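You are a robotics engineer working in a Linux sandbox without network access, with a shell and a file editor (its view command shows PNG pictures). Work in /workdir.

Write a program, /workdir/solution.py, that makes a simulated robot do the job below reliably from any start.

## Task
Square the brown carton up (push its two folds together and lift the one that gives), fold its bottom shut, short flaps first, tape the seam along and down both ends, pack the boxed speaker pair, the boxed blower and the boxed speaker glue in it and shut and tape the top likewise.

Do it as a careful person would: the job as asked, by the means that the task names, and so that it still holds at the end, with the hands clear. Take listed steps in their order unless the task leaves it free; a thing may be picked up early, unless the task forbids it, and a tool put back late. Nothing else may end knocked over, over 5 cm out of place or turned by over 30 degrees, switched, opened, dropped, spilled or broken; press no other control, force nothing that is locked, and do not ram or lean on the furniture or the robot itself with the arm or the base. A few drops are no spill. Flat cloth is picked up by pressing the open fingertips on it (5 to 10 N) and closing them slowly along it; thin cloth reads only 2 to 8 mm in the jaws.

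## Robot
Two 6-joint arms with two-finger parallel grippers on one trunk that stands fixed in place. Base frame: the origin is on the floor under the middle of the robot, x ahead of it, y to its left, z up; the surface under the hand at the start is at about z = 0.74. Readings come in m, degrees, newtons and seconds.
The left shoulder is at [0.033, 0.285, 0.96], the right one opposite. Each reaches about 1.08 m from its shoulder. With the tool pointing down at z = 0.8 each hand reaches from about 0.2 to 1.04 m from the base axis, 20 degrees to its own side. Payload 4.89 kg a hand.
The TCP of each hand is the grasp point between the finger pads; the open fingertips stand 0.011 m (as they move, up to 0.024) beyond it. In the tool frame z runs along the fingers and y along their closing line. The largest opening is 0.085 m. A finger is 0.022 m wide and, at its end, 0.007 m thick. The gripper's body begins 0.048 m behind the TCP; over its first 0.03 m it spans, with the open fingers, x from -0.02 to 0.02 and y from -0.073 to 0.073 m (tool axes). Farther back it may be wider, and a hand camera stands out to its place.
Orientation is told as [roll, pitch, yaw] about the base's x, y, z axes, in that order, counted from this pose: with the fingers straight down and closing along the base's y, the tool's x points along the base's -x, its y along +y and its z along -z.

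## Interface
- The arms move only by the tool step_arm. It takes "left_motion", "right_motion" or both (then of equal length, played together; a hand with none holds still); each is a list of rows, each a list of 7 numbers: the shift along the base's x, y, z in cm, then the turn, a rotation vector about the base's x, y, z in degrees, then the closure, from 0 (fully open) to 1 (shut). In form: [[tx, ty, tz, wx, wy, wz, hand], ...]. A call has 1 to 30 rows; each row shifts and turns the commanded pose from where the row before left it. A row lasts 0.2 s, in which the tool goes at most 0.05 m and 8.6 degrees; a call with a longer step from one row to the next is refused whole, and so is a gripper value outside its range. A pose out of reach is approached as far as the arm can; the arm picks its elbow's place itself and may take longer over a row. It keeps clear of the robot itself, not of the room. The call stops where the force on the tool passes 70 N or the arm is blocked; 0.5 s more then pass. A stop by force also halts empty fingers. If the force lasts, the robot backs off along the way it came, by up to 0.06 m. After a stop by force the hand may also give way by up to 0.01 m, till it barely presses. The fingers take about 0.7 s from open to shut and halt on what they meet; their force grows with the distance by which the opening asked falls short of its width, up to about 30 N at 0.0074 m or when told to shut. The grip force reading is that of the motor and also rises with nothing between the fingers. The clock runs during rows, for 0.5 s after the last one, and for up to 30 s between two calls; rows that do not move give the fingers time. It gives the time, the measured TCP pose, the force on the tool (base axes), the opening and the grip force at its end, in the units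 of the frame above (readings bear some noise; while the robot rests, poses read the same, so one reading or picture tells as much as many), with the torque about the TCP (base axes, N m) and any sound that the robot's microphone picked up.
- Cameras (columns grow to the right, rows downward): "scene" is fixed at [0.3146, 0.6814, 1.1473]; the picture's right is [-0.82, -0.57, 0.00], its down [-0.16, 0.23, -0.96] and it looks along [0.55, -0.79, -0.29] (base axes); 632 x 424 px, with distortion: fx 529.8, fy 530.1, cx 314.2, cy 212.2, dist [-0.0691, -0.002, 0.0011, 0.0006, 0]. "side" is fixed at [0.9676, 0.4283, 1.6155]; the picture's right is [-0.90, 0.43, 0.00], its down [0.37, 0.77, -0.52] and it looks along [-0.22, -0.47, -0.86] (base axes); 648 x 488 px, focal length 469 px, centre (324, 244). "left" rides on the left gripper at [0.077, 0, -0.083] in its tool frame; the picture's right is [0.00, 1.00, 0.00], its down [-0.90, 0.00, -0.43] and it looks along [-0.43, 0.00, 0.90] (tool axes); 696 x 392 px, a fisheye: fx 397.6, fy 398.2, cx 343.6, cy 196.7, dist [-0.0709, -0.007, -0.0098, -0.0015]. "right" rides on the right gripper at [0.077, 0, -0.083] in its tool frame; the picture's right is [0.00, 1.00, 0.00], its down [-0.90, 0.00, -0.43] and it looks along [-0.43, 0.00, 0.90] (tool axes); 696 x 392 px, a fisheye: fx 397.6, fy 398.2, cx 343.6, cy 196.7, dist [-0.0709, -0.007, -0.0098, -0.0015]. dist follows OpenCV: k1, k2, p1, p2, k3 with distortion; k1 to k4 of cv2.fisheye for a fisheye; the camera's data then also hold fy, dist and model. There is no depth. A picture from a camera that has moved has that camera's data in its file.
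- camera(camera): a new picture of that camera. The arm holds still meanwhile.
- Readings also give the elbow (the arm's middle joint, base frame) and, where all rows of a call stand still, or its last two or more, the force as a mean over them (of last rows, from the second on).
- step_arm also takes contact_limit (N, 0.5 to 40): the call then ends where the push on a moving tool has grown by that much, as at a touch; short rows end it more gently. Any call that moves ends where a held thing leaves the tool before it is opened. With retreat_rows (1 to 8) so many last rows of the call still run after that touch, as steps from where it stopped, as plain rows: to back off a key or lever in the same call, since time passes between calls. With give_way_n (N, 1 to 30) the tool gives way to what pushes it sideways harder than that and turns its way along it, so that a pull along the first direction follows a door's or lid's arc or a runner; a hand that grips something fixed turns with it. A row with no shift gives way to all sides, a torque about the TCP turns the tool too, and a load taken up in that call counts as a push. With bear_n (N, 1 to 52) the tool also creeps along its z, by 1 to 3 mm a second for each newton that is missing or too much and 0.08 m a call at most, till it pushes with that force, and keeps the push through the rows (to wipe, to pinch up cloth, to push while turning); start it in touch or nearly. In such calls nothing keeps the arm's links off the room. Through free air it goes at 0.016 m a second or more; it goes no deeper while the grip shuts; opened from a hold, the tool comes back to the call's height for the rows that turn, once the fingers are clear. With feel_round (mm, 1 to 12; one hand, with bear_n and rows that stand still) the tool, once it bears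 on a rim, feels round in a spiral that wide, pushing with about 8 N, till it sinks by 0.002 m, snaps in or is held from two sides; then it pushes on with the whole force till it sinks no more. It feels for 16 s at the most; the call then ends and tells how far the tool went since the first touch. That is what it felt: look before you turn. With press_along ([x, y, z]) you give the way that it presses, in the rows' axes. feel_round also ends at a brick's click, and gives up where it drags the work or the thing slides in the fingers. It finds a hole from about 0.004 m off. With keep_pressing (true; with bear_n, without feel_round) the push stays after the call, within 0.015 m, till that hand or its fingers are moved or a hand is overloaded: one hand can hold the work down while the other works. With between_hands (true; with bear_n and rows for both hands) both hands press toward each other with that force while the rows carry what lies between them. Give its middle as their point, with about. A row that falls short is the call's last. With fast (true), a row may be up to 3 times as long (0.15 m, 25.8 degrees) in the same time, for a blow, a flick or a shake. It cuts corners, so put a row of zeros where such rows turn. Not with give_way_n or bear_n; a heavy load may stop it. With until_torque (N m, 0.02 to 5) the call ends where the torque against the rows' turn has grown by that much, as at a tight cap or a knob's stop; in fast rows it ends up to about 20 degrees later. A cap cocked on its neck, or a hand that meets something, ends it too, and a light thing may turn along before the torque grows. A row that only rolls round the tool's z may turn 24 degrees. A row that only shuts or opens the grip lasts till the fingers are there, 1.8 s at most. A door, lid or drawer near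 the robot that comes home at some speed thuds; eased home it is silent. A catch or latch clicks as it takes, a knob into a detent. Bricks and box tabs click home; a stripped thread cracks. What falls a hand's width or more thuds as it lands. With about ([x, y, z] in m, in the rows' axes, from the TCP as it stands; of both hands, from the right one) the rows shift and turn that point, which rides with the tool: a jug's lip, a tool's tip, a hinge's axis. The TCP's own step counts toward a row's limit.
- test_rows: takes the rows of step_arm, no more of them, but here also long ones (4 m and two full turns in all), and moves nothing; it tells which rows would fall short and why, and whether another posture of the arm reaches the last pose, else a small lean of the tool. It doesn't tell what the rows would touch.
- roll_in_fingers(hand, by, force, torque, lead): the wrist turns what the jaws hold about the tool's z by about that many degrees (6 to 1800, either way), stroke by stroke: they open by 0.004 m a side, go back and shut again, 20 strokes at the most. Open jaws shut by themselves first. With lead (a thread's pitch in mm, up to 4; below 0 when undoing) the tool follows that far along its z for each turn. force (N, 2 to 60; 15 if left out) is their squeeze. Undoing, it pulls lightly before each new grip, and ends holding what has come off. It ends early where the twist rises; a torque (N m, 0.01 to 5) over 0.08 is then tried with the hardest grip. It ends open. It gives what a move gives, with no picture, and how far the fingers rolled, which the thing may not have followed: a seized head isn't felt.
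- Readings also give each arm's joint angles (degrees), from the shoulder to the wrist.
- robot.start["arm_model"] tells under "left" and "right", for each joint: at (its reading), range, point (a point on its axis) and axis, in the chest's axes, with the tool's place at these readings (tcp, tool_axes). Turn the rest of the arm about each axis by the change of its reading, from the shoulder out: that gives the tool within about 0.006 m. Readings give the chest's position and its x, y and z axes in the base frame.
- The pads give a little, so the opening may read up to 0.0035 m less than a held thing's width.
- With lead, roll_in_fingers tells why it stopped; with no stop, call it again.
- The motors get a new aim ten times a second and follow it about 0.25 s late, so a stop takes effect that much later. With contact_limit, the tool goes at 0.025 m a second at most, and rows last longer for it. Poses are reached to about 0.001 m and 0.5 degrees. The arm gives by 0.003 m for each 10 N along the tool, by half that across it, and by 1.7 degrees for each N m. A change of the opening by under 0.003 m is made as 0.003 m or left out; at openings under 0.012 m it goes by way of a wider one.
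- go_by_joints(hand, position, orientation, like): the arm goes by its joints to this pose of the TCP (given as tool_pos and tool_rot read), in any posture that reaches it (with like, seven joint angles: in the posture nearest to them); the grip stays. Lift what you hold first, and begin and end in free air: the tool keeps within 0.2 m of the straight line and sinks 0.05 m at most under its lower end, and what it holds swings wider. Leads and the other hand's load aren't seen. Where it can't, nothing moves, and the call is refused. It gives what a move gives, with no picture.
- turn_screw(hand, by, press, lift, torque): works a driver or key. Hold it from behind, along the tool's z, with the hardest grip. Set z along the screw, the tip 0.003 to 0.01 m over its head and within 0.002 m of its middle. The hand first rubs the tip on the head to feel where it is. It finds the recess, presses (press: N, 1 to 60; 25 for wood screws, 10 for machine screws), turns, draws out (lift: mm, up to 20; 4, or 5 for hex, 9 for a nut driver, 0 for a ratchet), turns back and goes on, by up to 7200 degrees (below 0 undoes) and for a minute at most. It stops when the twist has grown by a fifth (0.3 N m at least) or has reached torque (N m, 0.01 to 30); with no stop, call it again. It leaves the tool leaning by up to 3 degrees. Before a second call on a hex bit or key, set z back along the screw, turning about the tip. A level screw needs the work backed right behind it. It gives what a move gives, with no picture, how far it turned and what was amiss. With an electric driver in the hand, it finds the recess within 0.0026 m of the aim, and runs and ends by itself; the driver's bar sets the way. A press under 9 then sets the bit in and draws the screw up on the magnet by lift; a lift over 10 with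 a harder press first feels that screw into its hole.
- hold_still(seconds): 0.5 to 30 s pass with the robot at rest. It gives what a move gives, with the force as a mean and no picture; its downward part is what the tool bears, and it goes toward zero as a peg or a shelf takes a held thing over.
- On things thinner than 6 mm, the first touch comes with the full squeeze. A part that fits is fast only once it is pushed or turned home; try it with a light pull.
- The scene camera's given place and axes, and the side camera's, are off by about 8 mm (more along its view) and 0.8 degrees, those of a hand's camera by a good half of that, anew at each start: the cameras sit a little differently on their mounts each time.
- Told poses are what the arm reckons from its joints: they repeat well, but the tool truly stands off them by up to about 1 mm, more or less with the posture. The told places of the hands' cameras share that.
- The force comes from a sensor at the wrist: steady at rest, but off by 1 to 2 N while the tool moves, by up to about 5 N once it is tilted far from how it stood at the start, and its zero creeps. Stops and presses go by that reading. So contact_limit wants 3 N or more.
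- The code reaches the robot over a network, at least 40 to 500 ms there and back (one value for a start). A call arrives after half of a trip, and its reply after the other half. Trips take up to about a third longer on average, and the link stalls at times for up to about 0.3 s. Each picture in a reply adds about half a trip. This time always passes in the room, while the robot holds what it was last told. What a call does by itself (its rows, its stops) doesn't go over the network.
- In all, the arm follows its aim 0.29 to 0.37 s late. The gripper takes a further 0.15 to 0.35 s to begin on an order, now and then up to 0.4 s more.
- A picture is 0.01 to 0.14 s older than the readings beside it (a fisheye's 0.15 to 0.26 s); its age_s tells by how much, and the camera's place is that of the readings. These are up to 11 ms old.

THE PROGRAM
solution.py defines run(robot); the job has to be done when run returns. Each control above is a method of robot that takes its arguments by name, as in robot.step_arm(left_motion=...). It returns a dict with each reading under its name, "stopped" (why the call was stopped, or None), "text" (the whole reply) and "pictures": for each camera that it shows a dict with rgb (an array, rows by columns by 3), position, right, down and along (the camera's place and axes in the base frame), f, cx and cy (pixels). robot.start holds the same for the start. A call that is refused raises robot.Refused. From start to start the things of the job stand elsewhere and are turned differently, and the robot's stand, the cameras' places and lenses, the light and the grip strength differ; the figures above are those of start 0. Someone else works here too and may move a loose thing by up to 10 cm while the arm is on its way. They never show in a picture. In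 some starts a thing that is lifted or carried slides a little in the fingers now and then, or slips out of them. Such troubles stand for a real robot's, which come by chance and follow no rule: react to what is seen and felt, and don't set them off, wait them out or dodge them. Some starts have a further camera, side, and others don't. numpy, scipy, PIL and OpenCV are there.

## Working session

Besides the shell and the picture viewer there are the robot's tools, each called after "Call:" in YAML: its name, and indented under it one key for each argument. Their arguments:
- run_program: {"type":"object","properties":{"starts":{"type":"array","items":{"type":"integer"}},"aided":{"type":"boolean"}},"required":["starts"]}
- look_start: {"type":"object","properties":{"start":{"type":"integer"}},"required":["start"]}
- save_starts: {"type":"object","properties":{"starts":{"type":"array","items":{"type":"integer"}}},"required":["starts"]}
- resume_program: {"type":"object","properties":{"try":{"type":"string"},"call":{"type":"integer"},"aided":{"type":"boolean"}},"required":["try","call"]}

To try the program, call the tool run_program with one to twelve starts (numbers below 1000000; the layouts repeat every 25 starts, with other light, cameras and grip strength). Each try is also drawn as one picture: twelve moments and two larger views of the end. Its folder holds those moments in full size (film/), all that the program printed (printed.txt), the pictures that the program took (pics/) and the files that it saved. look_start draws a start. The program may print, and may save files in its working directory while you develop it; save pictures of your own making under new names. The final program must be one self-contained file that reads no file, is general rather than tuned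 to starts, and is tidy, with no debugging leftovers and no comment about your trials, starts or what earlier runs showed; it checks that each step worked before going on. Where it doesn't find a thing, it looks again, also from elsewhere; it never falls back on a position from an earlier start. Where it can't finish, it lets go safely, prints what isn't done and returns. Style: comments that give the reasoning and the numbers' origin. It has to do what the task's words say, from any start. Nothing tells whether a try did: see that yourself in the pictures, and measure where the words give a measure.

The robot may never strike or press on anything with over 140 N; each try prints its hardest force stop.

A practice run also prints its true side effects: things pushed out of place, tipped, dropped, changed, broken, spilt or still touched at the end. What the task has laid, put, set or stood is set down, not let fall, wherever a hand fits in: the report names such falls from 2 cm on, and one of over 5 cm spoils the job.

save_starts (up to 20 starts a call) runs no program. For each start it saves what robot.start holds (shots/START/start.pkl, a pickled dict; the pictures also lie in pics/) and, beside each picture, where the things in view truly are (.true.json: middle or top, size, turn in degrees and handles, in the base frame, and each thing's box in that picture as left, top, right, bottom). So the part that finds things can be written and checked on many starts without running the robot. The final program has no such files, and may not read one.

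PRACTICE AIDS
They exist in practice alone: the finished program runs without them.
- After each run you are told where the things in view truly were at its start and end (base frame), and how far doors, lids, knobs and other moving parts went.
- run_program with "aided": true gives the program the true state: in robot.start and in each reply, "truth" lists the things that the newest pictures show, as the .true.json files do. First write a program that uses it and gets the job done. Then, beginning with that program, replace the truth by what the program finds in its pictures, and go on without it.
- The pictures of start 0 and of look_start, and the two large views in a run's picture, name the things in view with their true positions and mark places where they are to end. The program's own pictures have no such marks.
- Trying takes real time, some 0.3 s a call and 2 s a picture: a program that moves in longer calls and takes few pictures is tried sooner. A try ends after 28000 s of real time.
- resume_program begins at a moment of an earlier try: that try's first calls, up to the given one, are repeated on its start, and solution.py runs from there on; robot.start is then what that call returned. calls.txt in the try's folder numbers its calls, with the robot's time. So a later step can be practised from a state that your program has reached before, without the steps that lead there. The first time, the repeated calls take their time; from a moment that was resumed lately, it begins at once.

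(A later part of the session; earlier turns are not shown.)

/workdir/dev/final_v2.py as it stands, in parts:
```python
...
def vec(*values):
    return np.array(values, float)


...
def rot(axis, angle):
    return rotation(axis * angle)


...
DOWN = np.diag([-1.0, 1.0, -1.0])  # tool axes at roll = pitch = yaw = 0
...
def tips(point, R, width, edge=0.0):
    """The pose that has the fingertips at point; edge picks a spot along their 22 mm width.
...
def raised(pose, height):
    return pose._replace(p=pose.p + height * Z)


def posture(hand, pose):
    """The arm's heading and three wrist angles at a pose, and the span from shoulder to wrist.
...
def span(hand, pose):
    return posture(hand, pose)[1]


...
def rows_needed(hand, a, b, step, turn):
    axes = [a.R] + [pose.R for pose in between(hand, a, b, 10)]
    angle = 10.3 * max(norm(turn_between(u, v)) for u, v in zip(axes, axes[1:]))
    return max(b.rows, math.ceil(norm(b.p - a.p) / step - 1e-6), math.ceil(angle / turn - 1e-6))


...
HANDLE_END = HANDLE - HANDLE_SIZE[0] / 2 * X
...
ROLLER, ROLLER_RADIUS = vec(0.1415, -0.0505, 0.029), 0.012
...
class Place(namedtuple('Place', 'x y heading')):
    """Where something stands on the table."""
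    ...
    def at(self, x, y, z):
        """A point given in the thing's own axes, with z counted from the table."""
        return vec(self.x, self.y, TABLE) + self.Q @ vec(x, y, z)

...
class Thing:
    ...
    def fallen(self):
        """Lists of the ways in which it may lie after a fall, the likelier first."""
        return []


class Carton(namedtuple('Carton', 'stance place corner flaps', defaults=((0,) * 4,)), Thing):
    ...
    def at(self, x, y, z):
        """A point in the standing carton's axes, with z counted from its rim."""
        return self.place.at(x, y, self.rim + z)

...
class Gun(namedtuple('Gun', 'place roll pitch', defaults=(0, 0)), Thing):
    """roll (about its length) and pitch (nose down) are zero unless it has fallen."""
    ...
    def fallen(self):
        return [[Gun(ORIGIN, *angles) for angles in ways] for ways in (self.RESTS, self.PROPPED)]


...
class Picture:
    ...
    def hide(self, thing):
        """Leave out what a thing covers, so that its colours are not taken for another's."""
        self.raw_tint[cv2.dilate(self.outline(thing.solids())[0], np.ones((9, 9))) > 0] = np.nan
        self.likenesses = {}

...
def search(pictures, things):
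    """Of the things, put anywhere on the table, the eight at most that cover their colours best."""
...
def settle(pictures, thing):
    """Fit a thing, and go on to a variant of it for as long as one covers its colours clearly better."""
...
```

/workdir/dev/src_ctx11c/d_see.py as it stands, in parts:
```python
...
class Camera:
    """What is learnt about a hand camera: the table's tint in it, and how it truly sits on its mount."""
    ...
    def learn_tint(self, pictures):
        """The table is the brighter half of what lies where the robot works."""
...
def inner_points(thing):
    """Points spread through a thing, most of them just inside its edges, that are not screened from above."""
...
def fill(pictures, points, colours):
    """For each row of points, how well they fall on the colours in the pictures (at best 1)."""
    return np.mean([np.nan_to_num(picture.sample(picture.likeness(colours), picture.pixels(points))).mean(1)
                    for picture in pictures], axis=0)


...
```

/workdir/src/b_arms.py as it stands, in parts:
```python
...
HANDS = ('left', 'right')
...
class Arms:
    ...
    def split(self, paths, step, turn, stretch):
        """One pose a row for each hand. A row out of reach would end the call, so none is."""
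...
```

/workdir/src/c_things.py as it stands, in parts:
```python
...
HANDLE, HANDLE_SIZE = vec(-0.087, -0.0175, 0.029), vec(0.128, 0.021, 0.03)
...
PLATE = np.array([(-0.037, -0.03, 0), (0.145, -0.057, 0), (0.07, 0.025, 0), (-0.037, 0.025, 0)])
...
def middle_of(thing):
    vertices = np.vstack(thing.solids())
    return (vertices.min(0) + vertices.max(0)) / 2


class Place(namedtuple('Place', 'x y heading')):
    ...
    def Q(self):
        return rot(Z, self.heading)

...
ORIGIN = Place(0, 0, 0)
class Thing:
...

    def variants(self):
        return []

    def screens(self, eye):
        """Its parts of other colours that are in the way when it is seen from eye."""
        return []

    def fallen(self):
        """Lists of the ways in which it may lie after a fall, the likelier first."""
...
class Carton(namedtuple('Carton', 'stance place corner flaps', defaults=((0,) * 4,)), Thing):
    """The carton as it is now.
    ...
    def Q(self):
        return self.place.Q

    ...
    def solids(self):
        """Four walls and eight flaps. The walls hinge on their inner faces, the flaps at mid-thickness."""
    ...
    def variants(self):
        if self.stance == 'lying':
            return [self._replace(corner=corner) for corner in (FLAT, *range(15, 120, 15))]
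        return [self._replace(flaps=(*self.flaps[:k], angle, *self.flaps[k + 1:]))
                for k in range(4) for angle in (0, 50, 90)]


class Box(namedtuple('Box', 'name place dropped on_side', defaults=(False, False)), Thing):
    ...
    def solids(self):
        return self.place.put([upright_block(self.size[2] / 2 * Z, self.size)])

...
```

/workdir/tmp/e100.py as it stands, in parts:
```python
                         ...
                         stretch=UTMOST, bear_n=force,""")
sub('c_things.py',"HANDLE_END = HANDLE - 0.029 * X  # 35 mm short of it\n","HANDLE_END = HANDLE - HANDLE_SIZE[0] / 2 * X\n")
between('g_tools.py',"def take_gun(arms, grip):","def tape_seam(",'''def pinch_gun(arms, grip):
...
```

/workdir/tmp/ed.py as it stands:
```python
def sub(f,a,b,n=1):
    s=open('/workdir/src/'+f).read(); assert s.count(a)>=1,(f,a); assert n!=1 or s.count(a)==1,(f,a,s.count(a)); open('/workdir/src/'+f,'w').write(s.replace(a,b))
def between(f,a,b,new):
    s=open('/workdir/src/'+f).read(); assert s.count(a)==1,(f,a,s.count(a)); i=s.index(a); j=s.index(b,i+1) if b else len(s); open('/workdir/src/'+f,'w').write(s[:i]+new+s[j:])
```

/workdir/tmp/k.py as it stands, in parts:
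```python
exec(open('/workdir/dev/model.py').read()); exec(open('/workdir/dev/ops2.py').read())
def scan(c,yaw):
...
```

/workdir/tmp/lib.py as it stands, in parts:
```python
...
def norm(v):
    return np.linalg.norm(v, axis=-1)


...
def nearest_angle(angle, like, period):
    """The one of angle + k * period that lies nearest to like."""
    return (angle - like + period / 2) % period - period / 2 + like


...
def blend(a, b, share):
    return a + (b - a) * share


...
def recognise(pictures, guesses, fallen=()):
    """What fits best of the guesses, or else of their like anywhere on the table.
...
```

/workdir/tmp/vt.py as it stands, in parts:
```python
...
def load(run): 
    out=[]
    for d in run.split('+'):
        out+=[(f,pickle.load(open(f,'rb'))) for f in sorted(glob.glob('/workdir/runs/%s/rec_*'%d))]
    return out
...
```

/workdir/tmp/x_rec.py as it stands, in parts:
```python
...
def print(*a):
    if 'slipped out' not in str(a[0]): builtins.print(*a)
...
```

View /workdir/runs/088_start116/film.png

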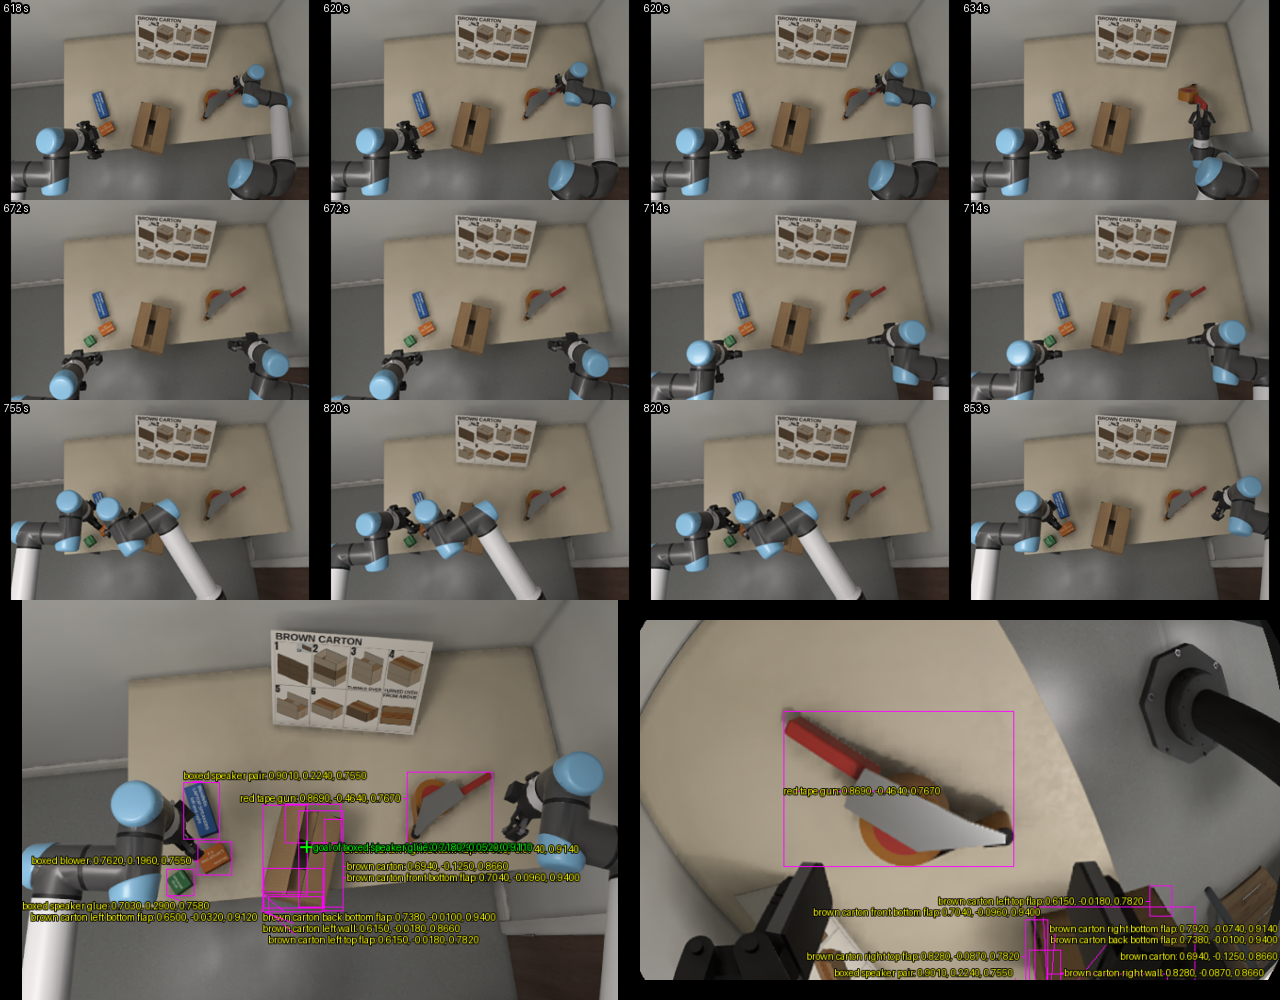

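```bash
cd /workdir && sed -n '/^def recognise/,/^def find_table/p' src/d_see.py src/e_eyes.py | head -120; sed -n '/    def sample/,/^def recognise/p' src/d_see.py
```

```text
def recognise(pictures, guesses, fallen=()):
    """What fits best of the guesses, or else of their like anywhere on the table.

    Gives None if nothing does, and besides what is most worth a closer look.
    """
    searches = (search(pictures, things) for things in fallen or [guesses])
    for candidates in itertools.chain([[guess for guess in guesses if guess.place != ORIGIN]], searches):
        fits = [settle(pictures, candidate) for candidate in candidates]
        # Of two that fit alike, the earlier is the likelier.
        ranked = [(f.match - 0.02 * rank, f.thing) for rank, f in enumerate(fits) if f.sound]
        if ranked:
            return (max(ranked, key=lambda entry: entry[0])[1],) * 2
    return None, next(iter(candidates), None)


class Table(namedtuple('Table', 'angle near left')):
    """The table's near and left edges, in axes turned by angle."""

    def margin(self, points):
        """How far points lie inside both edges."""
        along, across = np.moveaxis(points @ rot(Z, self.angle)[:2, :2], -1, 0)
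        return np.minimum(along - self.near, self.left - across)

    def place(self, y, depth):
        """The place at y that lies depth inside the near edge and heads straight onto the table."""
        return Place((self.near + depth - y * sin(self.angle)) / cos(self.angle), y, self.angle)


def find_table(pictures):
    def sample(image, pixels):
        """An image's values at a table of pixels."""
        return cv2.remap(image, pixels.astype(np.float32), None, cv2.INTER_LINEAR, borderValue=(np.nan,) * 3)

    def outline(self, solids):
        """The solids' contours: the mask that they cover, and points along them about 5 pixels apart.

        A point is given as two vertices and the share of the way between them.
        """
        vertices = np.vstack(solids)
        rays, pixels = vertices - self.origin, self.pixels(vertices)
        ahead = unit(rays.mean(0))
        right = unit(np.cross(self.axes[:, 1], ahead))
        flat = rays @ np.column_stack([right, np.cross(ahead, right)]) / np.maximum(rays @ ahead, 0.01)[:, None]
        cover, contours, first = np.zeros(self.brightness.shape, np.float32), [], 0
        for solid in solids:
            hull = first + cv2.convexHull(flat[first:first + len(solid)].astype(np.float32), returnPoints=False)[:, 0]
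            following = np.roll(hull, -1)
            counts = 1 + (norm(pixels[following] - pixels[hull]) / 5).astype(int)
            shares = np.concatenate([np.arange(count) / count for count in counts])
            contours.append((hull.repeat(counts), following.repeat(counts), shares[:, None]))
            polygon = self.pixels(points_of(vertices, contours[-1]))
            cv2.fillPoly(cover, [(8 * polygon).round().astype(np.int32)], 1, shift=3)
            first += len(solid)
        return cover, [np.concatenate(part) for part in zip(*contours)]

    def find_edges(self, thing, reach):
        """Seek the edge of a thing's colours up to reach pixels to either side of its silhouette.

        Gives the silhouette's points that are in view, their outward normals, and how far out the
        edge lies from each (not a number where there is none).
        """
        solids = thing.solids()
        vertices, (cover, (i, j, share)) = np.vstack(solids), self.outline(solids)
        for screen in thing.screens(self.origin):
            cover[self.outline([screen])[0] > 0] = np.nan
        pixels = self.pixels(points_of(vertices, (i, j, share)))
        normals = (self.pixels(points_of(vertices, (i, j, share + 0.01))) - pixels)[:, ::-1] * (1, -1)
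        normals /= norm(normals)[:, None] + 1e-12

        def across(image, offsets):
            return self.sample(image, pixels[:, None] + normals[:, None] * np.reshape(offsets, (-1, 1)))

        offsets = np.arange(-reach, reach + 0.1, 0.5)
        likeness = self.likeness(thing.colours)
        step = across(likeness, offsets - 2.5) - across(likeness, offsets + 2.5)
        sharpness = norm(across(self.raw_tint, offsets - 1) - across(self.raw_tint, offsets + 1))
        merit = np.nan_to_num((step > 1) * sharpness) * np.exp(-(offsets / reach) ** 2 / 2)
        found = np.where(merit.max(1) > 0, offsets[merit.argmax(1)], np.nan)
        free = (across(cover, (-3, 2.5, 5)).round() == (1, 0, 0)).all(1) & np.isfinite(step[:, len(offsets) // 2])
        free &= np.minimum(vertices[i, 2], vertices[j, 2]) > thing.dull_below
        return (i[free], j[free], share[free]), normals[free], found[free]


def points_of(vertices, contour):
    i, j, share = contour
    return blend(vertices[i], vertices[j], share)


def overlap(pictures, thing):
    """How many more pixels of its colours than of others a thing covers."""
    solids = thing.solids()
    return sum(np.nansum(picture.outline(solids)[0] * picture.likeness(thing.colours)) for picture in pictures)


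def grid(xs, ys, z):
    return np.stack(np.meshgrid(xs, ys, [z], indexing='ij'), -1)[:, :, 0]


def inner_points(thing):
    """Points spread through a thing, most of them just inside its edges, that are not screened from above."""
    points = np.vstack([blend((solid[:, None] + solid).reshape(-1, 3) / 2, solid.mean(0), 0.08)
                        for solid in (s[::1 if len(s) == 8 else 5] for s in thing.solids())])
    cell = np.ptp(points, axis=0).max() / 12
    points = points[np.unique((points / cell).round(), axis=0, return_index=True)[1]]
    for screen in thing.screens(points.mean(0) + Z):
        polygon = screen[:, :2].astype(np.float32)
        points = points[[cv2.pointPolygonTest(polygon, tuple(point[:2]), True) < -0.008 for point in points]]
    return points


def fill(pictures, points, colours):
    """For each row of points, how well they fall on the colours in the pictures (at best 1)."""
    return np.mean([np.nan_to_num(picture.sample(picture.likeness(colours), picture.pixels(points))).mean(1)
                    for picture in pictures], axis=0)


def search(pictures, things):
    """Of the things, put anywhere on the table, the eight at most that cover their colours best."""
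    spots = grid(np.arange(0.4, 1.35, 0.012), np.arange(-0.9, 0.7, 0.012), 0).reshape(-1, 3)
    found = []
    for thing in things:
        points, entries, middles = inner_points(thing._replace(place=ORIGIN)), [], []
        for heading in thing.place.heading + np.arange(-thing.period / 2, thing.period / 2, 10):
            turned = points @ rot(Z, heading).T
            rough = fill(pictures, spots[:, None] + turned[::len(points) // 5], thing.colours)
            likely = spots[np.argsort(-rough)[:100]]
            entries += [(score, Place(*spot[:2], heading), spot + turned.mean(0))
                        for score, spot in zip(fill(pictures, likely[:, None] + turned, thing.colours), likely)]
        for score, place, middle in sorted(entries, key=lambda entry: -entry[0]):
            if score > 0 and len(middles) < 4 and all(norm(middle - other) > 0.04 for other in middles):
                middles.append(middle)
                found.append((score, thing._replace(place=place)))
    return [thing for _, thing in sorted(found, key=lambda entry: -entry[0])[:8]]


class Fit(namedtuple('Fit', 'thing match points')):
    """points: how many of the outline's lie on an edge; match: their share of those in view."""

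    @property
    def sound(self):
        return self.match >= self.thing.least_match and self.points >= self.thing.least_points


def fit(pictures, thing, cameras=()):
    """Adjust a thing until its silhouette lies on the edges in the pictures.

    The faults of the given cameras are adjusted along with it. So is one common swell of the
    outline, as blur moves an edge about half a pixel toward its darker side.
    """
    values, spreads = thing.unknowns()
    count = len(values)
    expected = np.concatenate([values, np.zeros(6 * len(cameras)), [-0.5]])
    spreads = np.concatenate([spreads, ([0.004] * 3 + [0.45] * 3) * len(cameras), [0.4]])
    guess = np.concatenate([values, *[camera.fault for camera in cameras], expected[-1:]])
    for reach in (16, 12, 8, 6, 4, 3, 3):
        thing = thing.adjusted(guess[:count])
        vertices = np.vstack(thing.solids())
        nudged = [np.vstack(thing.adjusted(guess[:count] + nudge).solids())
                  for nudge in 0.01 * np.diag(spreads[:count])]
        slopes, misses = [], []
        for picture in pictures:
            contour, normals, found = picture.find_edges(thing, reach)
            points = points_of(vertices, contour)
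            pixels = picture.pixels(points)
            moved = [picture.pixels(points_of(other, contour)) for other in nudged]
            for camera in cameras:
                moved += [picture.pixels(points, camera.fault + nudge) if camera is picture.camera else pixels
                          for nudge in 0.01 * np.diag(spreads[count:count + 6])]
            moved.append(pixels + 0.01 * spreads[-1] * normals)
            slopes.append(100 * ((np.array(moved) - pixels) * normals).sum(-1).T)
            misses.append(found - guess[-1])
        slopes, misses = np.vstack(slopes), np.nan_to_num(np.concatenate(misses), nan=99)
        change = np.zeros(len(guess))
        for _ in range(4):
            # Tukey's weights. Neighbouring points err alike, so each counts for a quarter.
            weights = np.maximum(0, 1 - ((misses - slopes @ change) / reach) ** 2) ** 2 / 4
            change = np.linalg.solve(slopes.T * weights @ slopes + np.eye(len(guess)),
                                     slopes.T @ (weights * misses) + (expected - guess) / spreads)
        guess = guess + change * spreads
        for camera, fault in zip(cameras, guess[count:-1].reshape(-1, 6)):
            camera.fault = fault
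    on_edge = np.abs(misses - slopes @ change) < 2
    return Fit(thing.adjusted(guess[:count]), on_edge.sum() / max(1, len(on_edge)), on_edge.sum())


def settle(pictures, thing):
    """Fit a thing, and go on to a variant of it for as long as one covers its colours clearly better."""
    best = fit(pictures, thing)
    if isinstance(thing, Box):
        # Its variants differ so little that they must be fitted before they can be compared.
        fits = [fit(pictures, variant) for variant in best.thing.variants()]
        return max(best, *fits, key=lambda other: other.points * overlap(pictures, other.thing))
    for _ in range(4):
        variant = max(best.thing.variants(), key=lambda other: overlap(pictures, other), default=None)
        if not variant or overlap(pictures, variant) < overlap(pictures, best.thing) + 200:
            break
        best = fit(pictures, variant)
    return best


def recognise(pictures, guesses, fallen=()):
```

```bash
cd /workdir && cat > tmp/q1.py <<'E'
import sys; sys.path.insert(0,'/workdir/dev')
from final_v2 import *
place=Place(0.78,-0.48,-4.8)
def nose_on_table(slope):
    nose = vec(ROLLER[0] + ROLLER_RADIUS, 0, 0)
    tip = place.at(*nose + rot(Y, slope) @ (HANDLE_END + 0.035 * X - nose))
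    return tips(tip, place.Q @ rot(Y, -min(110, 35 + 1.5 * slope)) @ DOWN, 0.0)
a=raised(nose_on_table(75),0.05); n=0
for s in range(75,4,-5):
    b=nose_on_table(s); k=max(1,rows_needed('right',a,b,0.015,8)); n+=k
    print(s,n,b.p.round(3),min(110,35+1.5*s),posture('right',b)[0].round(0),round(span('right',b),3),(b.p-0.242*b.R[:,2]).round(3)); a=b
E
python tmp/q1.py; cat runs/088_start116/calls.txt | sed -n 290,302p; python - <<'E'
import pickle
d=pickle.load(open('/workdir/shots/0/start.pkl','rb')) if __import__('os').path.exists('/workdir/shots/0/start.pkl') else None
if d:
    for j in d['arm_model']['right'].get('joints', d['arm_model']['right']): print(j if not isinstance(j,str) else (j, d['arm_model']['right'][j]))
E
```

```text
75 4 [ 0.867 -0.505  0.999] 110 [ -20. -111.   76.    5.] 0.619 [ 0.64  -0.486  0.917]
70 6 [ 0.844 -0.503  0.995] 110 [ -20. -111.   75.    5.] 0.597 [ 0.617 -0.484  0.912]
65 8 [ 0.821 -0.501  0.988] 110 [ -21. -111.   75.    6.] 0.576 [ 0.595 -0.482  0.905]
60 10 [ 0.799 -0.499  0.98 ] 110 [ -22. -111.   74.    6.] 0.557 [ 0.573 -0.48   0.897]
55 12 [ 0.778 -0.497  0.969] 110 [ -22. -111.   73.    6.] 0.539 [ 0.552 -0.478  0.886]
50 14 [ 0.758 -0.496  0.957] 110 [ -23. -111.   73.    7.] 0.523 [ 0.531 -0.477  0.874]
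45 16 [ 0.738 -0.494  0.946] 102.5 [ -24. -103.   71.    4.] 0.477 [ 0.503 -0.474  0.893]
40 18 [ 0.72  -0.493  0.933] 95.0 [-26. -95.  69.   2.] 0.436 [ 0.48  -0.472  0.912]
35 20 [ 0.704 -0.491  0.919] 87.5 [-26. -87.  68.  -1.] 0.4 [ 0.463 -0.471  0.93 ]
30 22 [ 0.689 -0.49   0.904] 80.0 [-27. -79.  68.  -4.] 0.37 [ 0.452 -0.47   0.946]
25 24 [ 0.677 -0.489  0.888] 72.5 [-27. -71.  69.  -7.] 0.347 [ 0.447 -0.47   0.96 ]
20 26 [ 0.667 -0.488  0.87 ] 65.0 [-27. -63.  70. -10.] 0.332 [ 0.448 -0.47   0.972]
15 28 [ 0.659 -0.487  0.851] 57.5 [-27. -55.  72. -12.] 0.325 [ 0.456 -0.47   0.981]
10 30 [ 0.653 -0.487  0.831] 50.0 [-26. -48.  74. -14.] 0.326 [ 0.469 -0.471  0.987]
5 32 [ 0.65  -0.487  0.81 ] 42.5 [-25. -41.  76. -15.] 0.335 [ 0.487 -0.473  0.989]
290 612.1 s step_arm
291 615.0 s step_arm
292 617.6 s step_arm
293 619.8 s step_arm
294 620.2 s camera
295 620.7 s camera
296 627.9 s step_arm
297 630.2 s step_arm
298 634.0 s step_arm
299 634.5 s camera
300 635.0 s camera
301 637.5 s step_arm
302 639.5 s step_arm
('at', [-4.91, 11.73, 0.0, 96.87, 108.65, 90.03, -4.91])
('range', [[-170.0, 170.0], [-95.0, 112.0], [0.0, 0.0], [2.0, 164.0], [-66.0, 273.0], [-170.0, 170.0], [-175.0, 175.0]])
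('point', [[0.06, -0.42, 0.0], [0.0718, -0.2825, 0.0], [0.0718, -0.2825, 0.0], [0.1467, -0.4204, 0.4161], [0.5168, -0.4523, 0.2911], [0.5277, -0.3257, 0.2911], [0.6274, -0.3343, 0.1912]])
('axis', [[0.0, 0.0, 1.0], [0.0857, 0.9963, 0.0], [0.0, 0.0, 0.0], [0.0857, 0.9963, 0.0], [-0.0857, -0.9963, 0.0], [-0.9963, 0.0857, -0.0009], [0.0008, -0.0005, -1.0]])
('slides', [False, False, False, False, False, False, False])
('tcp', [0.6275, -0.3344, 0.0491])
('tool_axes', [[-1.0, 0.0001, -0.0008], [0.0001, 1.0, -0.0005], [0.0008, -0.0005, -1.0]])
```

```bash
cd /workdir && grep -h " table (" runs/08[0-2]_*/printed.txt runs/07*/printed.txt runs/087*/printed.txt | sed 's/.*table (\([^)]*\)).*/\1/' | sort -u | awk '{a=$1*3.14159/180; printf "%s | x@-0.48: %.2f\n",$0,($2+0.14+0.48*sin(a))/cos(a)}' | sort -t: -k2 | awk 'NR<=6 || NR%6==0' ; cat > tmp/q2.py <<'E'
import sys, pickle, glob, io; sys.path.insert(0,'/workdir/dev')
import final_v2 as S
from final_v2 import *
class U(pickle.Unpickler):
    def persistent_load(s, n): return getattr(S, n, None)
job, T = U(open('runs/087_start116/state_06_186.pkl','rb')).load()
eyes=job.eyes
print({k:(v.table_tint.round(2), v.fault.round(3)) for k,v in eyes.cameras.items()}, eyes.scenery)
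def pics(*ns):
    out=[]
    for n in ns:
        r=pickle.load(open(glob.glob('runs/088_start116/rec_%04d_*'%n)[0],'rb'))
        out+=[Picture(p,eyes.cameras[h]) for h,p in r['pics'].items()]
    return out
true=Gun(Place(0.869,-0.464,116),180,-4)
for ns in ((208,),(212,216),(219,222),(226,230),(240,244)):
    P=pics(*ns)
    for p in P: p.hide(eyes.scenery['carton'])
    f=settle(P,true); print(ns,'true',np.round(f.thing.place,3),round(f.thing.roll),round(f.thing.pitch),round(f.match,2),f.points)
    for things in true.fallen()[:1 if ns[0]<219 else 2]:
        for c in search(P,things):
            f=settle(P,c); print('   ',np.round(c.place,2),c.roll,c.pitch,'->',np.round(f.thing.place,3),round(f.thing.roll),round(f.thing.pitch),round(f.match,2),f.points)
        print('  --')
E
time python tmp/q2.py
```

```text
-2 0.590 0.360 | x@-0.48: 0.71
-2 0.600 0.410 | x@-0.48: 0.72
0 0.590 0.340 | x@-0.48: 0.73
0 0.600 0.340 | x@-0.48: 0.74
0 0.600 0.390 | x@-0.48: 0.74
0 0.600 0.440 | x@-0.48: 0.74
0 0.640 0.490 | x@-0.48: 0.78
{'left': (array([0.2 , 0.07], dtype=float32), array([-0.002,  0.002, -0.001,  0.234,  0.412,  0.398])), 'right': (array([0.2 , 0.07], dtype=float32), array([ 0.002, -0.001, -0.002, -0.472,  0.186,  0.19 ]))} {'tape gun': Gun(place=Place(x=np.float64(0.8475505189151922), y=np.float64(-0.5548801690227434), heading=np.float64(10.735445715833476)), roll=np.float64(-4.678029786423001e-06), pitch=np.float64(-0.00020564983080575007)), 'carton': Carton(stance='upended', place=Place(x=np.float64(0.7274233227667476), y=np.float64(-0.05438830168002847), heading=np.float64(-18.292879727464474)), corner=np.float64(87.5436045056629), flaps=(np.float64(52.097361713260376), np.float64(85.33931442596466), np.float64(52.8592620121869), np.float64(90.01822761753854)))}
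(208,) true [  0.866  -0.465 115.587] 177 -4 0.96 98
    [  0.93  -0.52 -70.  ] 180 -4 -> [  0.922  -0.518 -75.161] 198 -10 0.46 35
    [  0.96  -0.66 -50.  ] 180 -4 -> [  0.943  -0.663 -57.104] 181 -3 0.39 15
    [ 1.   -0.28 60.  ] 180 -4 -> [ 1.002 -0.275 60.707] 180 -4 0.14 3
    [ 0.94 -0.24 80.  ] 180 -4 -> [ 0.944 -0.237 80.919] 178 -4 0.17 4
    [  0.99  -0.66 -60.  ] 90 -7 -> [  0.987  -0.661 -66.897] 90 -6 0.18 6
    [  0.95  -0.66 -80.  ] 90 -7 -> [  0.966  -0.654 -78.89 ] 91 -11 0.15 6
    [  0.88  -0.3  100.  ] 90 -7 -> [  0.881  -0.302 105.834] 90 -4 0.18 7
    [ 1.05 -0.31 40.  ] -90 -21 -> [ 1.042 -0.318 38.766] -89 -20 0.27 6
  --
(212, 216) true [  0.868  -0.465 115.437] 178 -3 0.94 187
    [  0.93  -0.52 -70.  ] 180 -4 -> [  0.911  -0.53  -68.199] 206 -2 0.43 72
    [ 7.6e-01  7.0e-02 -8.0e+01] 180 -4 -> [  0.78    0.088 -62.613] 174 7 0.3 35
    [  0.7    0.17 -20.  ] -90 50 -> [ 0.698  0.163 -7.311] -72 41 0.15 19
    [   0.64    0.16 -160.  ] 180 -4 -> [ 6.53000e-01  1.40000e-01 -1.57813e+02] 179 -5 0.35 32
    [   0.64    0.23 -180.  ] 180 -4 -> [   0.641    0.229 -180.904] 180 -8 0.2 11
    [   1.19   -0.35 -130.  ] 90 -7 -> [   1.196   -0.349 -135.904] 72 -15 0.24 42
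    [  0.7    0.25 -20.  ] 90 -7 -> [  0.726   0.249 -21.973] 90 -15 0.08 12
    [  0.71   0.2  -20.  ] 0 0 -> [  0.7    0.21 -13.6 ] 0 0 0.2 27
  --
(219, 222) true [  0.869  -0.465 115.315] 176 -3 0.88 163
    [  0.93  -0.52 -60.  ] 180 -4 -> [  0.924  -0.519 -63.325] 173 7 0.25 56
    [ 1.16 -0.24 90.  ] 180 -4 -> [ 1.178 -0.241 94.279] 176 4 0.03 3
    [  0.76  -0.34 160.  ] 180 -4 -> [  0.768  -0.332 156.276] 161 1 0.27 38
    [  0.82  -0.3  130.  ] 180 -4 -> [  0.811  -0.31  133.706] 177 9 0.19 32
    [  0.86  -0.44 100.  ] 90 -7 -> [ 0.849 -0.449 98.065] 77 -3 0.18 43
    [  0.86  -0.41 -80.  ] -90 50 -> [  0.855  -0.413 -74.734] -92 38 0.08 19
    [  0.89  -0.35 -50.  ] 90 -7 -> [  0.913  -0.346 -64.821] 91 -8 0.16 33
    [   1.17   -0.32 -110.  ] 90 -7 -> [   1.171   -0.328 -108.193] 96 -3 0.14 18
  --
    [  0.93  -0.52 -60.  ] 180 0 -> [  0.919  -0.51  -59.28 ] 189 6 0.24 51
    [  0.87  -0.34 120.  ] 180 -35 -> [  0.867  -0.334 126.994] 191 -34 0.19 34
    [  0.9   -0.49 -70.  ] 180 -35 -> [  0.891  -0.469 -71.33 ] 190 -43 0.24 52
    [  1.1   -0.29 140.  ] 180 -35 -> [  1.092  -0.285 131.048] 182 -31 0.18 17
    [  1.19  -0.32 -80.  ] 180 0 -> [  1.191  -0.325 -85.931] 177 4 0.15 15
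    [  0.81  -0.35 160.  ] 180 -35 -> [  0.812  -0.348 159.924] 169 -33 0.25 33
    [ 1.17 -0.26 90.  ] -135 -35 -> [ 1.166 -0.266 90.78 ] -135 -34 0.15 16
    [  0.84  -0.3  120.  ] 180 0 -> [  0.847  -0.299 118.347] 184 8 0.27 48
  --
(226, 230) true [  0.868  -0.465 114.868] 178 -2 0.92 174
    [  0.81   0.08 -60.  ] 180 -4 -> [  0.804   0.097 -66.597] 178 -6 0.38 50
    [  0.94  -0.52 -60.  ] 180 -4 -> [  0.912  -0.526 -64.646] 202 2 0.44 72
    [ 7.4e-01  8.0e-02 -9.0e+01] 180 -4 -> [ 7.3500e-01  8.7000e-02 -9.3828e+01] 171 -2 0.15 20
    [  0.72   0.3  120.  ] 180 -4 -> [  0.74    0.318 114.096] 179 3 0.25 41
    [  0.71   0.17 -20.  ] -90 50 -> [  0.703   0.168 -16.402] -84 52 0.09 15
    [ 0.75 -0.19  0.  ] -90 50 -> [ 0.742 -0.192 -0.886] -89 48 0.07 2
    [ 0.74 -0.16 30.  ] -90 50 -> [ 0.74  -0.155 31.762] -91 53 0.22 2
    [ 0.71 -0.12 90.  ] -90 50 -> [ 0.716 -0.119 97.003] -90 51 0.36 4
  --
    [  0.78   0.12 -60.  ] 180 -35 -> [  0.795   0.112 -47.382] 178 -36 0.13 15
    [  0.77   0.07 -70.  ] 180 0 -> [  0.778   0.084 -67.104] 169 -5 0.41 51
    [  0.94  -0.52 -60.  ] 180 0 -> [  0.913  -0.529 -63.582] 202 3 0.39 62
    [  0.68   0.29 140.  ] 180 0 -> [  0.681   0.267 147.327] 179 -4 0.2 28
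    [  0.71   0.26 140.  ] 180 -35 -> [  0.714   0.241 151.225] 187 -39 0.17 23
    [  0.74   0.11 -80.  ] 180 -35 -> [  0.774   0.085 -68.011] 170 -8 0.43 53
    [  0.83  -0.34 150.  ] 180 -35 -> [  0.825  -0.346 154.987] 169 -31 0.19 32
    [ 0.77 -0.19 10.  ] 180 65 -> [ 0.789 -0.184 12.953] 179 65 0.1 3
  --
(240, 244) true [  0.868  -0.465 115.386] 178 -3 0.94 188
    [  0.93  -0.52 -70.  ] 180 -4 -> [  0.91   -0.53  -67.966] 207 -2 0.42 70
    [  0.77   0.07 -70.  ] 180 -4 -> [  0.776   0.081 -67.174] 174 1 0.15 17
    [  0.7    0.17 -20.  ] -90 50 -> [ 0.701  0.164 -7.049] -74 52 0.11 16
    [  0.64   0.24 170.  ] 180 -4 -> [  0.638   0.231 177.783] 180 -5 0.19 11
    [   0.64    0.16 -160.  ] 180 -4 -> [ 6.48000e-01  1.28000e-01 -1.63252e+02] 183 0 0.03 4
    [  0.7    0.25 -20.  ] 90 -7 -> [  0.732   0.243 -19.318] 101 -4 0.07 11
    [   1.19   -0.35 -130.  ] 90 -7 -> [   1.185   -0.354 -140.698] 79 -14 0.21 35
    [  0.71   0.2  -20.  ] 0 0 -> [  0.699   0.208 -11.732] 0 0 0.2 26
  --
    [  0.76   0.11 -70.  ] 180 -35 -> [  0.772   0.104 -63.168] 173 -25 0.21 21
    [  0.77   0.07 -70.  ] 180 0 -> [  0.772   0.081 -68.554] 176 2 0.15 17
    [  0.93  -0.52 -60.  ] 180 0 -> [  0.927  -0.534 -61.759] 183 9 0.29 54
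    [ 0.7   0.23 20.  ] 180 0 -> [ 0.69   0.229 19.52 ] 182 -1 0.06 4
    [   0.66    0.2  -160.  ] 180 -35 -> [   0.665    0.203 -156.358] 181 -36 0.22 10
    [  0.71   0.25 140.  ] 180 -35 -> [  0.729   0.221 154.372] 183 -50 0.29 27
    [  0.69   0.25 -10.  ] 135 0 -> [ 0.719  0.24  -3.494] 138 -11 0.09 11
    [   1.08   -0.38 -150.  ] 180 -35 -> [   1.071   -0.369 -161.065] 193 -36 0.14 22
  --
real	1m28.134s
user	1m19.104s
sys	0m0.218s
```

```bash
cd /workdir && nproc; cat > tmp/q3.py <<'E'
import pickle, glob, re, numpy as np
seen=set(); out=[]
for f in sorted(glob.glob('runs/0[6-8]*/rec_*.pkl')):
    d=f.split('/')[1]
    if int(d[:3])<66: continue
    try: r=pickle.load(open(f,'rb'))
    except Exception as e: continue
    g=r['truth'].get('red tape gun')
    if not g or 'right' not in r['pics'] or r['tag'] not in('close_up','overview'): continue
    if g['tilt']<3 or g['centre'][2]<0.74 or g['centre'][2]>0.87: continue
    out.append((f,r['tag'],tuple(g['centre']),g['yaw'],g['tilt']))
from itertools import groupby
n=0
for k,v in groupby(out,key=lambda e:(e[0].split('/')[1],tuple(np.round(e[2],2)),e[4]//10)):
    v=list(v); n+=1; print(k[0],v[0][2:],[ (re.search(r'rec_(\d+)',e[0])[1]+e[1][0]) for e in v][:10])
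print(n)
E
time python tmp/q3.py | cut -c1-170 | tail -70
```

```text
2
066_start33 ((1.019, -0.327, 0.767), 133.0, 176) ['0186c', '0190o', '0194o', '0198c', '0202o', '0206o', '0210c', '0214o', '0218o']
067_start33 ((1.036, -0.154, 0.808), -156.0, 90) ['0199c', '0202c', '0206o', '0210o', '0213c', '0216c']
067_start33 ((1.027, -0.181, 0.767), -111.0, 176) ['0226c', '0229c', '0232c', '0236o', '0240o', '0243c', '0246c']
067_start33 ((0.813, -0.439, 0.767), -108.0, 176) ['0260c', '0263c', '0266c']
067_start33 ((1.014, -0.235, 0.794), -169.0, 90) ['0466c', '0469c', '0473o', '0477o', '0480c', '0483c']
067_start33 ((1.004, -0.29, 0.767), -144.0, 176) ['0493c', '0496c', '0499c', '0503o', '0507o', '0510c', '0513c']
067_start33 ((0.824, -0.461, 0.767), -144.0, 176) ['0525c', '0528c', '0531c']
067_start33 ((0.746, -0.746, 0.783), -4.0, 90) ['0603c', '0606c', '0609c', '0612c']
067_start33 ((0.742, -0.754, 0.782), -4.0, 91) ['0622c', '0625c', '0628c']
067_start33 ((0.742, -0.757, 0.782), -2.0, 90) ['0638c', '0641c', '0644c', '0653c', '0656c', '0659c']
067_start33 ((0.738, -0.763, 0.782), 5.0, 89) ['0669c', '0672c', '0675c', '0684c', '0687c', '0690c']
067_start33 ((0.734, -0.767, 0.782), 1.0, 90) ['0700c', '0703c', '0706c', '0715c', '0718c', '0721c']
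067_start33 ((0.731, -0.763, 0.781), 8.0, 89) ['0731c', '0734c', '0737c', '0746c', '0749c', '0752c', '0762c', '0765c', '0768c', '0777c']
068_start40 ((0.991, -0.203, 0.767), -106.0, 176) ['0362c', '0365c']
068_start40 ((0.812, -0.44, 0.767), -105.0, 176) ['0378c', '0381c', '0384c']
069_start34 ((0.945, -0.535, 0.767), -163.0, 176) ['0289c', '0293o', '0297o', '0300c', '0303c']
069_start34 ((0.786, -0.482, 0.767), -163.0, 176) ['0314c', '0317c', '0320c']
069_start34 ((0.767, -0.588, 0.767), 48.0, 176) ['0520c', '0523c', '0526c', '0529c']
069_start34 ((0.709, -0.505, 0.767), 48.0, 176) ['0539c', '0542c', '0545c']
069_start34 ((0.742, -0.609, 0.767), -24.0, 176) ['0832c', '0835c', '0839o', '0843o', '0846c', '0849c']
074_start73 ((0.913, -0.188, 0.767), 18.0, 176) ['0569c', '0572c']
074_start73 ((0.705, -0.477, 0.767), 15.0, 175) ['0586c', '0589c', '0592c']
087_start112 ((0.957, -0.374, 0.767), 177.0, 176) ['0226c', '0230o', '0234o', '0237c', '0240c']
087_start112 ((0.826, -0.489, 0.767), 177.0, 176) ['0251c', '0254c', '0257c']
088_start116 ((0.869, -0.464, 0.767), 116.0, 176) ['0205c', '0208c', '0212o', '0216o', '0219c', '0222c', '0226o', '0230o', '0233c', '0236c']
25
real	0m13.153s
user	0m0.909s
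sys	0m2.928s
```

```bash
cd /workdir/tmp && cat ed.py | head -30; python - <<'E'
from ed import *
sub('d_see.py', """        points, entries, middles = inner_points(thing._replace(place=ORIGIN)), [], []""",
"""        points, entries, kept = inner_points(thing._replace(place=ORIGIN)), [], []""")
sub('d_see.py', """            if score > 0 and len(middles) < 4 and all(norm(middle - other) > 0.04 for other in middles):
                middles.append(middle)
""", """            # The gun covers much the same ground back to front, so that counts as another place.
            if score > 0 and len(kept) < 4 and all(
                    norm(middle - other) > 0.04 or abs(nearest_angle(place.heading - heading, 0, thing.period)) > 90
                    for other, heading in kept):
                kept.append((middle, place.heading))
""")
E
cd /workdir; cat src/[a-y]_*.py > dev/cur.py; cat > tmp/q4.py <<'E'
import sys, pickle, glob, re; sys.path.insert(0,'/workdir/dev')
import numpy as np, importlib
S=importlib.import_module(sys.argv[1]); globals().update({k:v for k,v in vars(S).items() if not k.startswith('__')})
cases=[('066_start33',(190,194)),('066_start33',(198,)),('067_start33',(206,210)),('067_start33',(199,202)),('067_start33',(236,240)),('067_start33',(229,232)),('067_start33',(263,266)),('067_start33',(473,477)),('067_start33',(503,507)),('067_start33',(528,531)),('067_start33',(609,612)),
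('068_start40',(362,365)),('068_start40',(381,384)),('069_start34',(293,297)),('069_start34',(317,320)),('069_start34',(526,529)),('069_start34',(542,545)),('069_start34',(839,843)),('074_start73',(569,572)),('074_start73',(589,592)),('087_start112',(230,234)),('087_start112',(254,257)),('088_start116',(212,216)),('088_start116',(219,222)),('088_start116',(226,230)),('088_start116',(208,))]
for d,ns in cases:
    cams={h:Camera() for h in HANDS}
    ov=[pickle.load(open(f,'rb')) for f in sorted(glob.glob('runs/%s/rec_*_overview.pkl'%d))[:2]]
    if not ov: print(d,'no overview'); continue
    for h in HANDS: cams[h].learn_tint([Picture(r['pics'][h],cams[h]) for r in ov])
    R=[pickle.load(open(glob.glob('runs/%s/rec_%04d_*'%(d,n))[0],'rb')) for n in ns]
    P=[Picture(p,cams[h]) for r in R for h,p in r['pics'].items()]
    T=R[-1]['truth']; g=T['red tape gun']; c=T['brown carton']
    m=(vec(*c['centre'])+vec(*T['brown carton back wall']['centre']))/2
    cart=Carton('upended' if c['centre'][2]>0.83 else 'upright',Place(m[0],m[1],nearest_angle(c['yaw'],-22,180)),90,(52,88,52,90))
    for p in P: p.hide(cart)
    cs=search(P,Gun(ORIGIN).fallen()[0])
    ranks=[i for i,t in enumerate(cs) if norm(t.at(HANDLE-0.007*X)-g['handles'][0])<0.035 and norm(t.at(0.029*Z)-g['centre'])<0.035]
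    print(d,ns,g['tilt'],ranks,flush=True)
E
(time python tmp/q4.py cur > tmp/o_new.txt 2>&1 &  python tmp/q4.py final_v2 > tmp/o_old.txt 2>&1; wait); paste tmp/o_old.txt <(sed 's/.*\[/[/' tmp/o_new.txt)
```

```text
def sub(f,a,b,n=1):
    s=open('/workdir/src/'+f).read(); assert s.count(a)>=1,(f,a); assert n!=1 or s.count(a)==1,(f,a,s.count(a)); open('/workdir/src/'+f,'w').write(s.replace(a,b))
def between(f,a,b,new):
    s=open('/workdir/src/'+f).read(); assert s.count(a)==1,(f,a,s.count(a)); i=s.index(a); j=s.index(b,i+1) if b else len(s); open('/workdir/src/'+f,'w').write(s[:i]+new+s[j:])
066_start33 (190, 194) 176 []	[]
066_start33 (198,) 176 []	[]
067_start33 (206, 210) 90 []	[]
067_start33 (199, 202) 90 []	[]
067_start33 (236, 240) 176 [1]	[1, 2]
067_start33 (229, 232) 176 [3]	[2]
067_start33 (263, 266) 176 [6]	[1, 6]
067_start33 (473, 477) 90 [2, 3]	[2, 3]
067_start33 (503, 507) 176 []	[]
067_start33 (528, 531) 176 [0, 5]	[0, 6]
067_start33 (609, 612) 90 [1, 5, 6]	[1, 2, 6]
068_start40 (362, 365) 176 []	[1]
068_start40 (381, 384) 176 [0, 5]	[0, 5]
069_start34 (293, 297) 176 [7]	[2, 7]
069_start34 (317, 320) 176 [0, 3]	[0, 4]
069_start34 (526, 529) 176 [0]	[0]
069_start34 (542, 545) 176 [0]	[0]
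069_start34 (839, 843) 176 [6]	[6]
074_start73 (569, 572) 176 [3, 7]	[3, 7]
074_start73 (589, 592) 175 [1]	[1]
087_start112 (230, 234) 176 [0]	[0]
087_start112 (254, 257) 176 [0, 3]	[0, 4]
088_start116 (212, 216) 176 []	[3]
088_start116 (219, 222) 176 [4]	[1, 4]
088_start116 (226, 230) 176 []	[]
088_start116 (208,) 176 [0]	[0]
real	1m27.373s
user	1m12.001s
sys	0m0.405s
```

```bash
cd /workdir/tmp && grep -n "inner_points\|fill(" ../src/[a-y]*.py; python - <<'E'
from ed import *
between('d_see.py', 'def inner_points(thing):', '    cell = np.ptp', '''def inner_points(thing, solids):
    """Points spread through solids of a thing, most just inside their edges, that are not screened from above."""
    points = np.vstack([blend((solid[:, None] + solid).reshape(-1, 3) / 2, solid.mean(0), 0.08)
                        for solid in (s[::1 if len(s) == 8 else 5] for s in solids)])
''')
between('d_see.py', '        points, entries, kept = inner_points', '        for score, place, middle in sorted', '''        model, entries, kept = thing._replace(place=ORIGIN), [], []
        patches = [(inner_points(model, solids), colours) for solids, colours in model.patches()]
        for heading in thing.place.heading + np.arange(-thing.period / 2, thing.period / 2, 10):
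            Q, (points, colours) = rot(Z, heading), patches[0]
            rough = fill(pictures, spots[:, None] + points[::len(points) // 5] @ Q.T, colours)
            likely = spots[np.argsort(-rough)[:100]]
            scores = np.mean([fill(pictures, likely[:, None] + points @ Q.T, colours) for points, colours in patches], 0)
            middles = likely + Q @ middle_of(model)
            entries += [(score, Place(*spot[:2], heading), middle) for score, spot, middle in zip(scores, likely, middles)]
''')
sub('c_things.py', '''    def variants(self):
        return []

    def screens''', '''    def variants(self):
        return []

    def patches(self):
        """Its solids, grouped by the colours that they can have; the most telling first."""
        return [(self.solids(), self.colours)]

    def screens''')
sub('c_things.py', '''    def screens(self, eye):
        return [self.at(PLATE)]''', '''    def patches(self):
        handle, roll = self.solids()
        return [([handle], ('handle',)), ([roll], self.colours)]  # the roll's hub is as red as the handle

    def screens(self, eye):
        return [self.at(PLATE)]''')
E
cd /workdir; cat src/[a-y]_*.py > dev/cur.py; time python tmp/q4.py cur > tmp/o_new2.txt 2>&1;  paste tmp/o_old.txt <(sed 's/.*\[/[/' tmp/o_new.txt) <(sed 's/.*\[/[/' tmp/o_new2.txt)
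```

```text
../src/d_see.py:152:def inner_points(thing):
../src/d_see.py:164:def fill(pictures, points, colours):
../src/d_see.py:175:        points, entries, kept = inner_points(thing._replace(place=ORIGIN)), [], []
../src/d_see.py:178:            rough = fill(pictures, spots[:, None] + turned[::len(points) // 5], thing.colours)
../src/d_see.py:181:                        for score, spot in zip(fill(pictures, likely[:, None] + turned, thing.colours), likely)]
066_start33 (190, 194) 176 []	[]	[0]
066_start33 (198,) 176 []	[]	[]
067_start33 (206, 210) 90 []	[]	[]
067_start33 (199, 202) 90 []	[]	[]
067_start33 (236, 240) 176 [1]	[1, 2]	[0]
067_start33 (229, 232) 176 [3]	[2]	[0, 4]
067_start33 (263, 266) 176 [6]	[1, 6]	[0]
067_start33 (473, 477) 90 [2, 3]	[2, 3]	[1]
067_start33 (503, 507) 176 []	[]	[0]
067_start33 (528, 531) 176 [0, 5]	[0, 6]	[0]
067_start33 (609, 612) 90 [1, 5, 6]	[1, 2, 6]	[0, 1, 2, 4]
068_start40 (362, 365) 176 []	[1]	[0]
068_start40 (381, 384) 176 [0, 5]	[0, 5]	[0]
069_start34 (293, 297) 176 [7]	[2, 7]	[0]
069_start34 (317, 320) 176 [0, 3]	[0, 4]	[0]
069_start34 (526, 529) 176 [0]	[0]	[0]
069_start34 (542, 545) 176 [0]	[0]	[0]
069_start34 (839, 843) 176 [6]	[6]	[0]
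074_start73 (569, 572) 176 [3, 7]	[3, 7]	[0]
074_start73 (589, 592) 175 [1]	[1]	[0]
087_start112 (230, 234) 176 [0]	[0]	[0]
087_start112 (254, 257) 176 [0, 3]	[0, 4]	[0]
088_start116 (212, 216) 176 []	[3]	[0]
088_start116 (219, 222) 176 [4]	[1, 4]	[0]
088_start116 (226, 230) 176 []	[]	[0]
088_start116 (208,) 176 [0]	[0]	[0]
real	1m20.850s
user	1m16.823s
sys	0m0.523s
```

```bash
cd /workdir && sed -n '/    def survey/,/    def grip/p' src/e_eyes.py; cat > tmp/q5.py <<'E'
import sys, pickle, glob, re; sys.path.insert(0,'/workdir/dev')
from cur import *
done=set()
ds=sorted({f.rsplit('/',1)[0] for f in glob.glob('runs/0[6-8]*/rec_*_overview.pkl')},reverse=True)
for d in ds:
    st=int(d.split('start')[1])
    if st%25 in done or (st%25)%2!=int(sys.argv[1]): continue
    fs=sorted(glob.glob(d+'/rec_*_overview.pkl'))[:2]
    if int(re.search(r'rec_(\d+)',fs[0])[1])>12: continue
    done.add(st%25)
    ov=[pickle.load(open(f,'rb')) for f in fs]; cams={h:Camera() for h in HANDS}
    for h in HANDS: cams[h].learn_tint([Picture(r['pics'][h],cams[h]) for r in ov])
    P=[Picture(p,cams[h]) for r in ov for h,p in r['pics'].items()]
    g=ov[-1]['truth']['red tape gun']
    cs=search(P,[Gun(ORIGIN)]); f,_=recognise(P,[Gun(ORIGIN)])
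    print(st,[i for i,t in enumerate(cs) if norm(t.at(0.029*Z)-g['centre'])<0.035 and abs(nearest_angle(t.place.heading-g['yaw'],0,360))<25], f and (np.round(1e3*(f.at(0.029*Z)-g['centre'])),round(f.place.heading-g['yaw'])),flush=True)
E
time (python tmp/q5.py 0 > tmp/o0.txt 2>&1 & python tmp/q5.py 1 > tmp/o1.txt 2>&1; wait); cat tmp/o0.txt tmp/o1.txt
```

```text
    def survey(self):
        """The table, the flat carton, the gun and the boxes."""
        for lean in (0, 20, 0):
            pictures = self.overview(lean)
            for camera in self.cameras.values():
                camera.learn_tint([picture for picture in pictures if picture.camera is camera])
            candidates = search(pictures, [Carton('lying', ORIGIN, FLAT)])
            if candidates:
                carton = fit(pictures, candidates[0]).thing
                pictures += self.circle(carton)
                carton, match, _ = fit(pictures, carton, self.cameras.values())
                if match > 0.85:
                    break
        else:
            raise Lost('the flat carton is not to be seen')
        table = find_table(pictures)
        gun, *boxes = [self.pick_out(pictures, [thing])[0] or self.find(thing)
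                       for thing in (Gun(ORIGIN), *(Box(name, ORIGIN) for name in BOXES))]
        return table, carton, gun, boxes

    def circle(self, carton):
        """The flat carton from several sides and at several spins, which shows how the cameras sit."""
        target = middle_of(carton)

        def of(offset, spin=0):
            return view(target + offset, target, spin)

        return (self.shoot(left=of(vec(-0.1, 0.12, 0.38)), right=aloft(0.6, -0.62, 1.08))
                + self.shoot(left=of(vec(-0.2, 0.05, 0.33), 60))
                + self.shoot(left=aloft(0.62, 0.25, 1.08), right=of(vec(-0.12, -0.05, 0.38)))
                + self.shoot(right=of(vec(-0.05, -0.2, 0.33), 70)))

    def grip(self, hand, thing, grip, pictures):
116 [0] (array([ 3., -2.,  0.]), 1)
112 [0] (array([-4.,  6.,  0.]), 1)
75 [0] (array([ 8., -1.,  0.]), 1)
60 [0] (array([-2., -2.,  0.]), -2)
93 [0] (array([ 5., -8.,  0.]), 1)
83 [0] (array([ 1., -2.,  0.]), 0)
77 [0] (array([1., 5., 0.]), 0)
74 [0] (array([-1.,  2.,  0.]), -1)
70 [0] (array([-1., -4.,  0.]), -1)
56 [0] None
54 [0] (array([5., 3., 0.]), 0)
47 [0] (array([-6.,  1.,  0.]), 1)
39 [0] (array([-2.,  2.,  0.]), 0)
Traceback (most recent call last):
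  File "/workdir/tmp/q5.py", line 14, in <module>
    g=ov[-1]['truth']['red tape gun']
      ~~~~~~~~~~~~~~~^^^^^^^^^^^^^^^^
KeyError: 'red tape gun'
real	0m26.215s
user	0m24.319s
sys	0m0.345s
```

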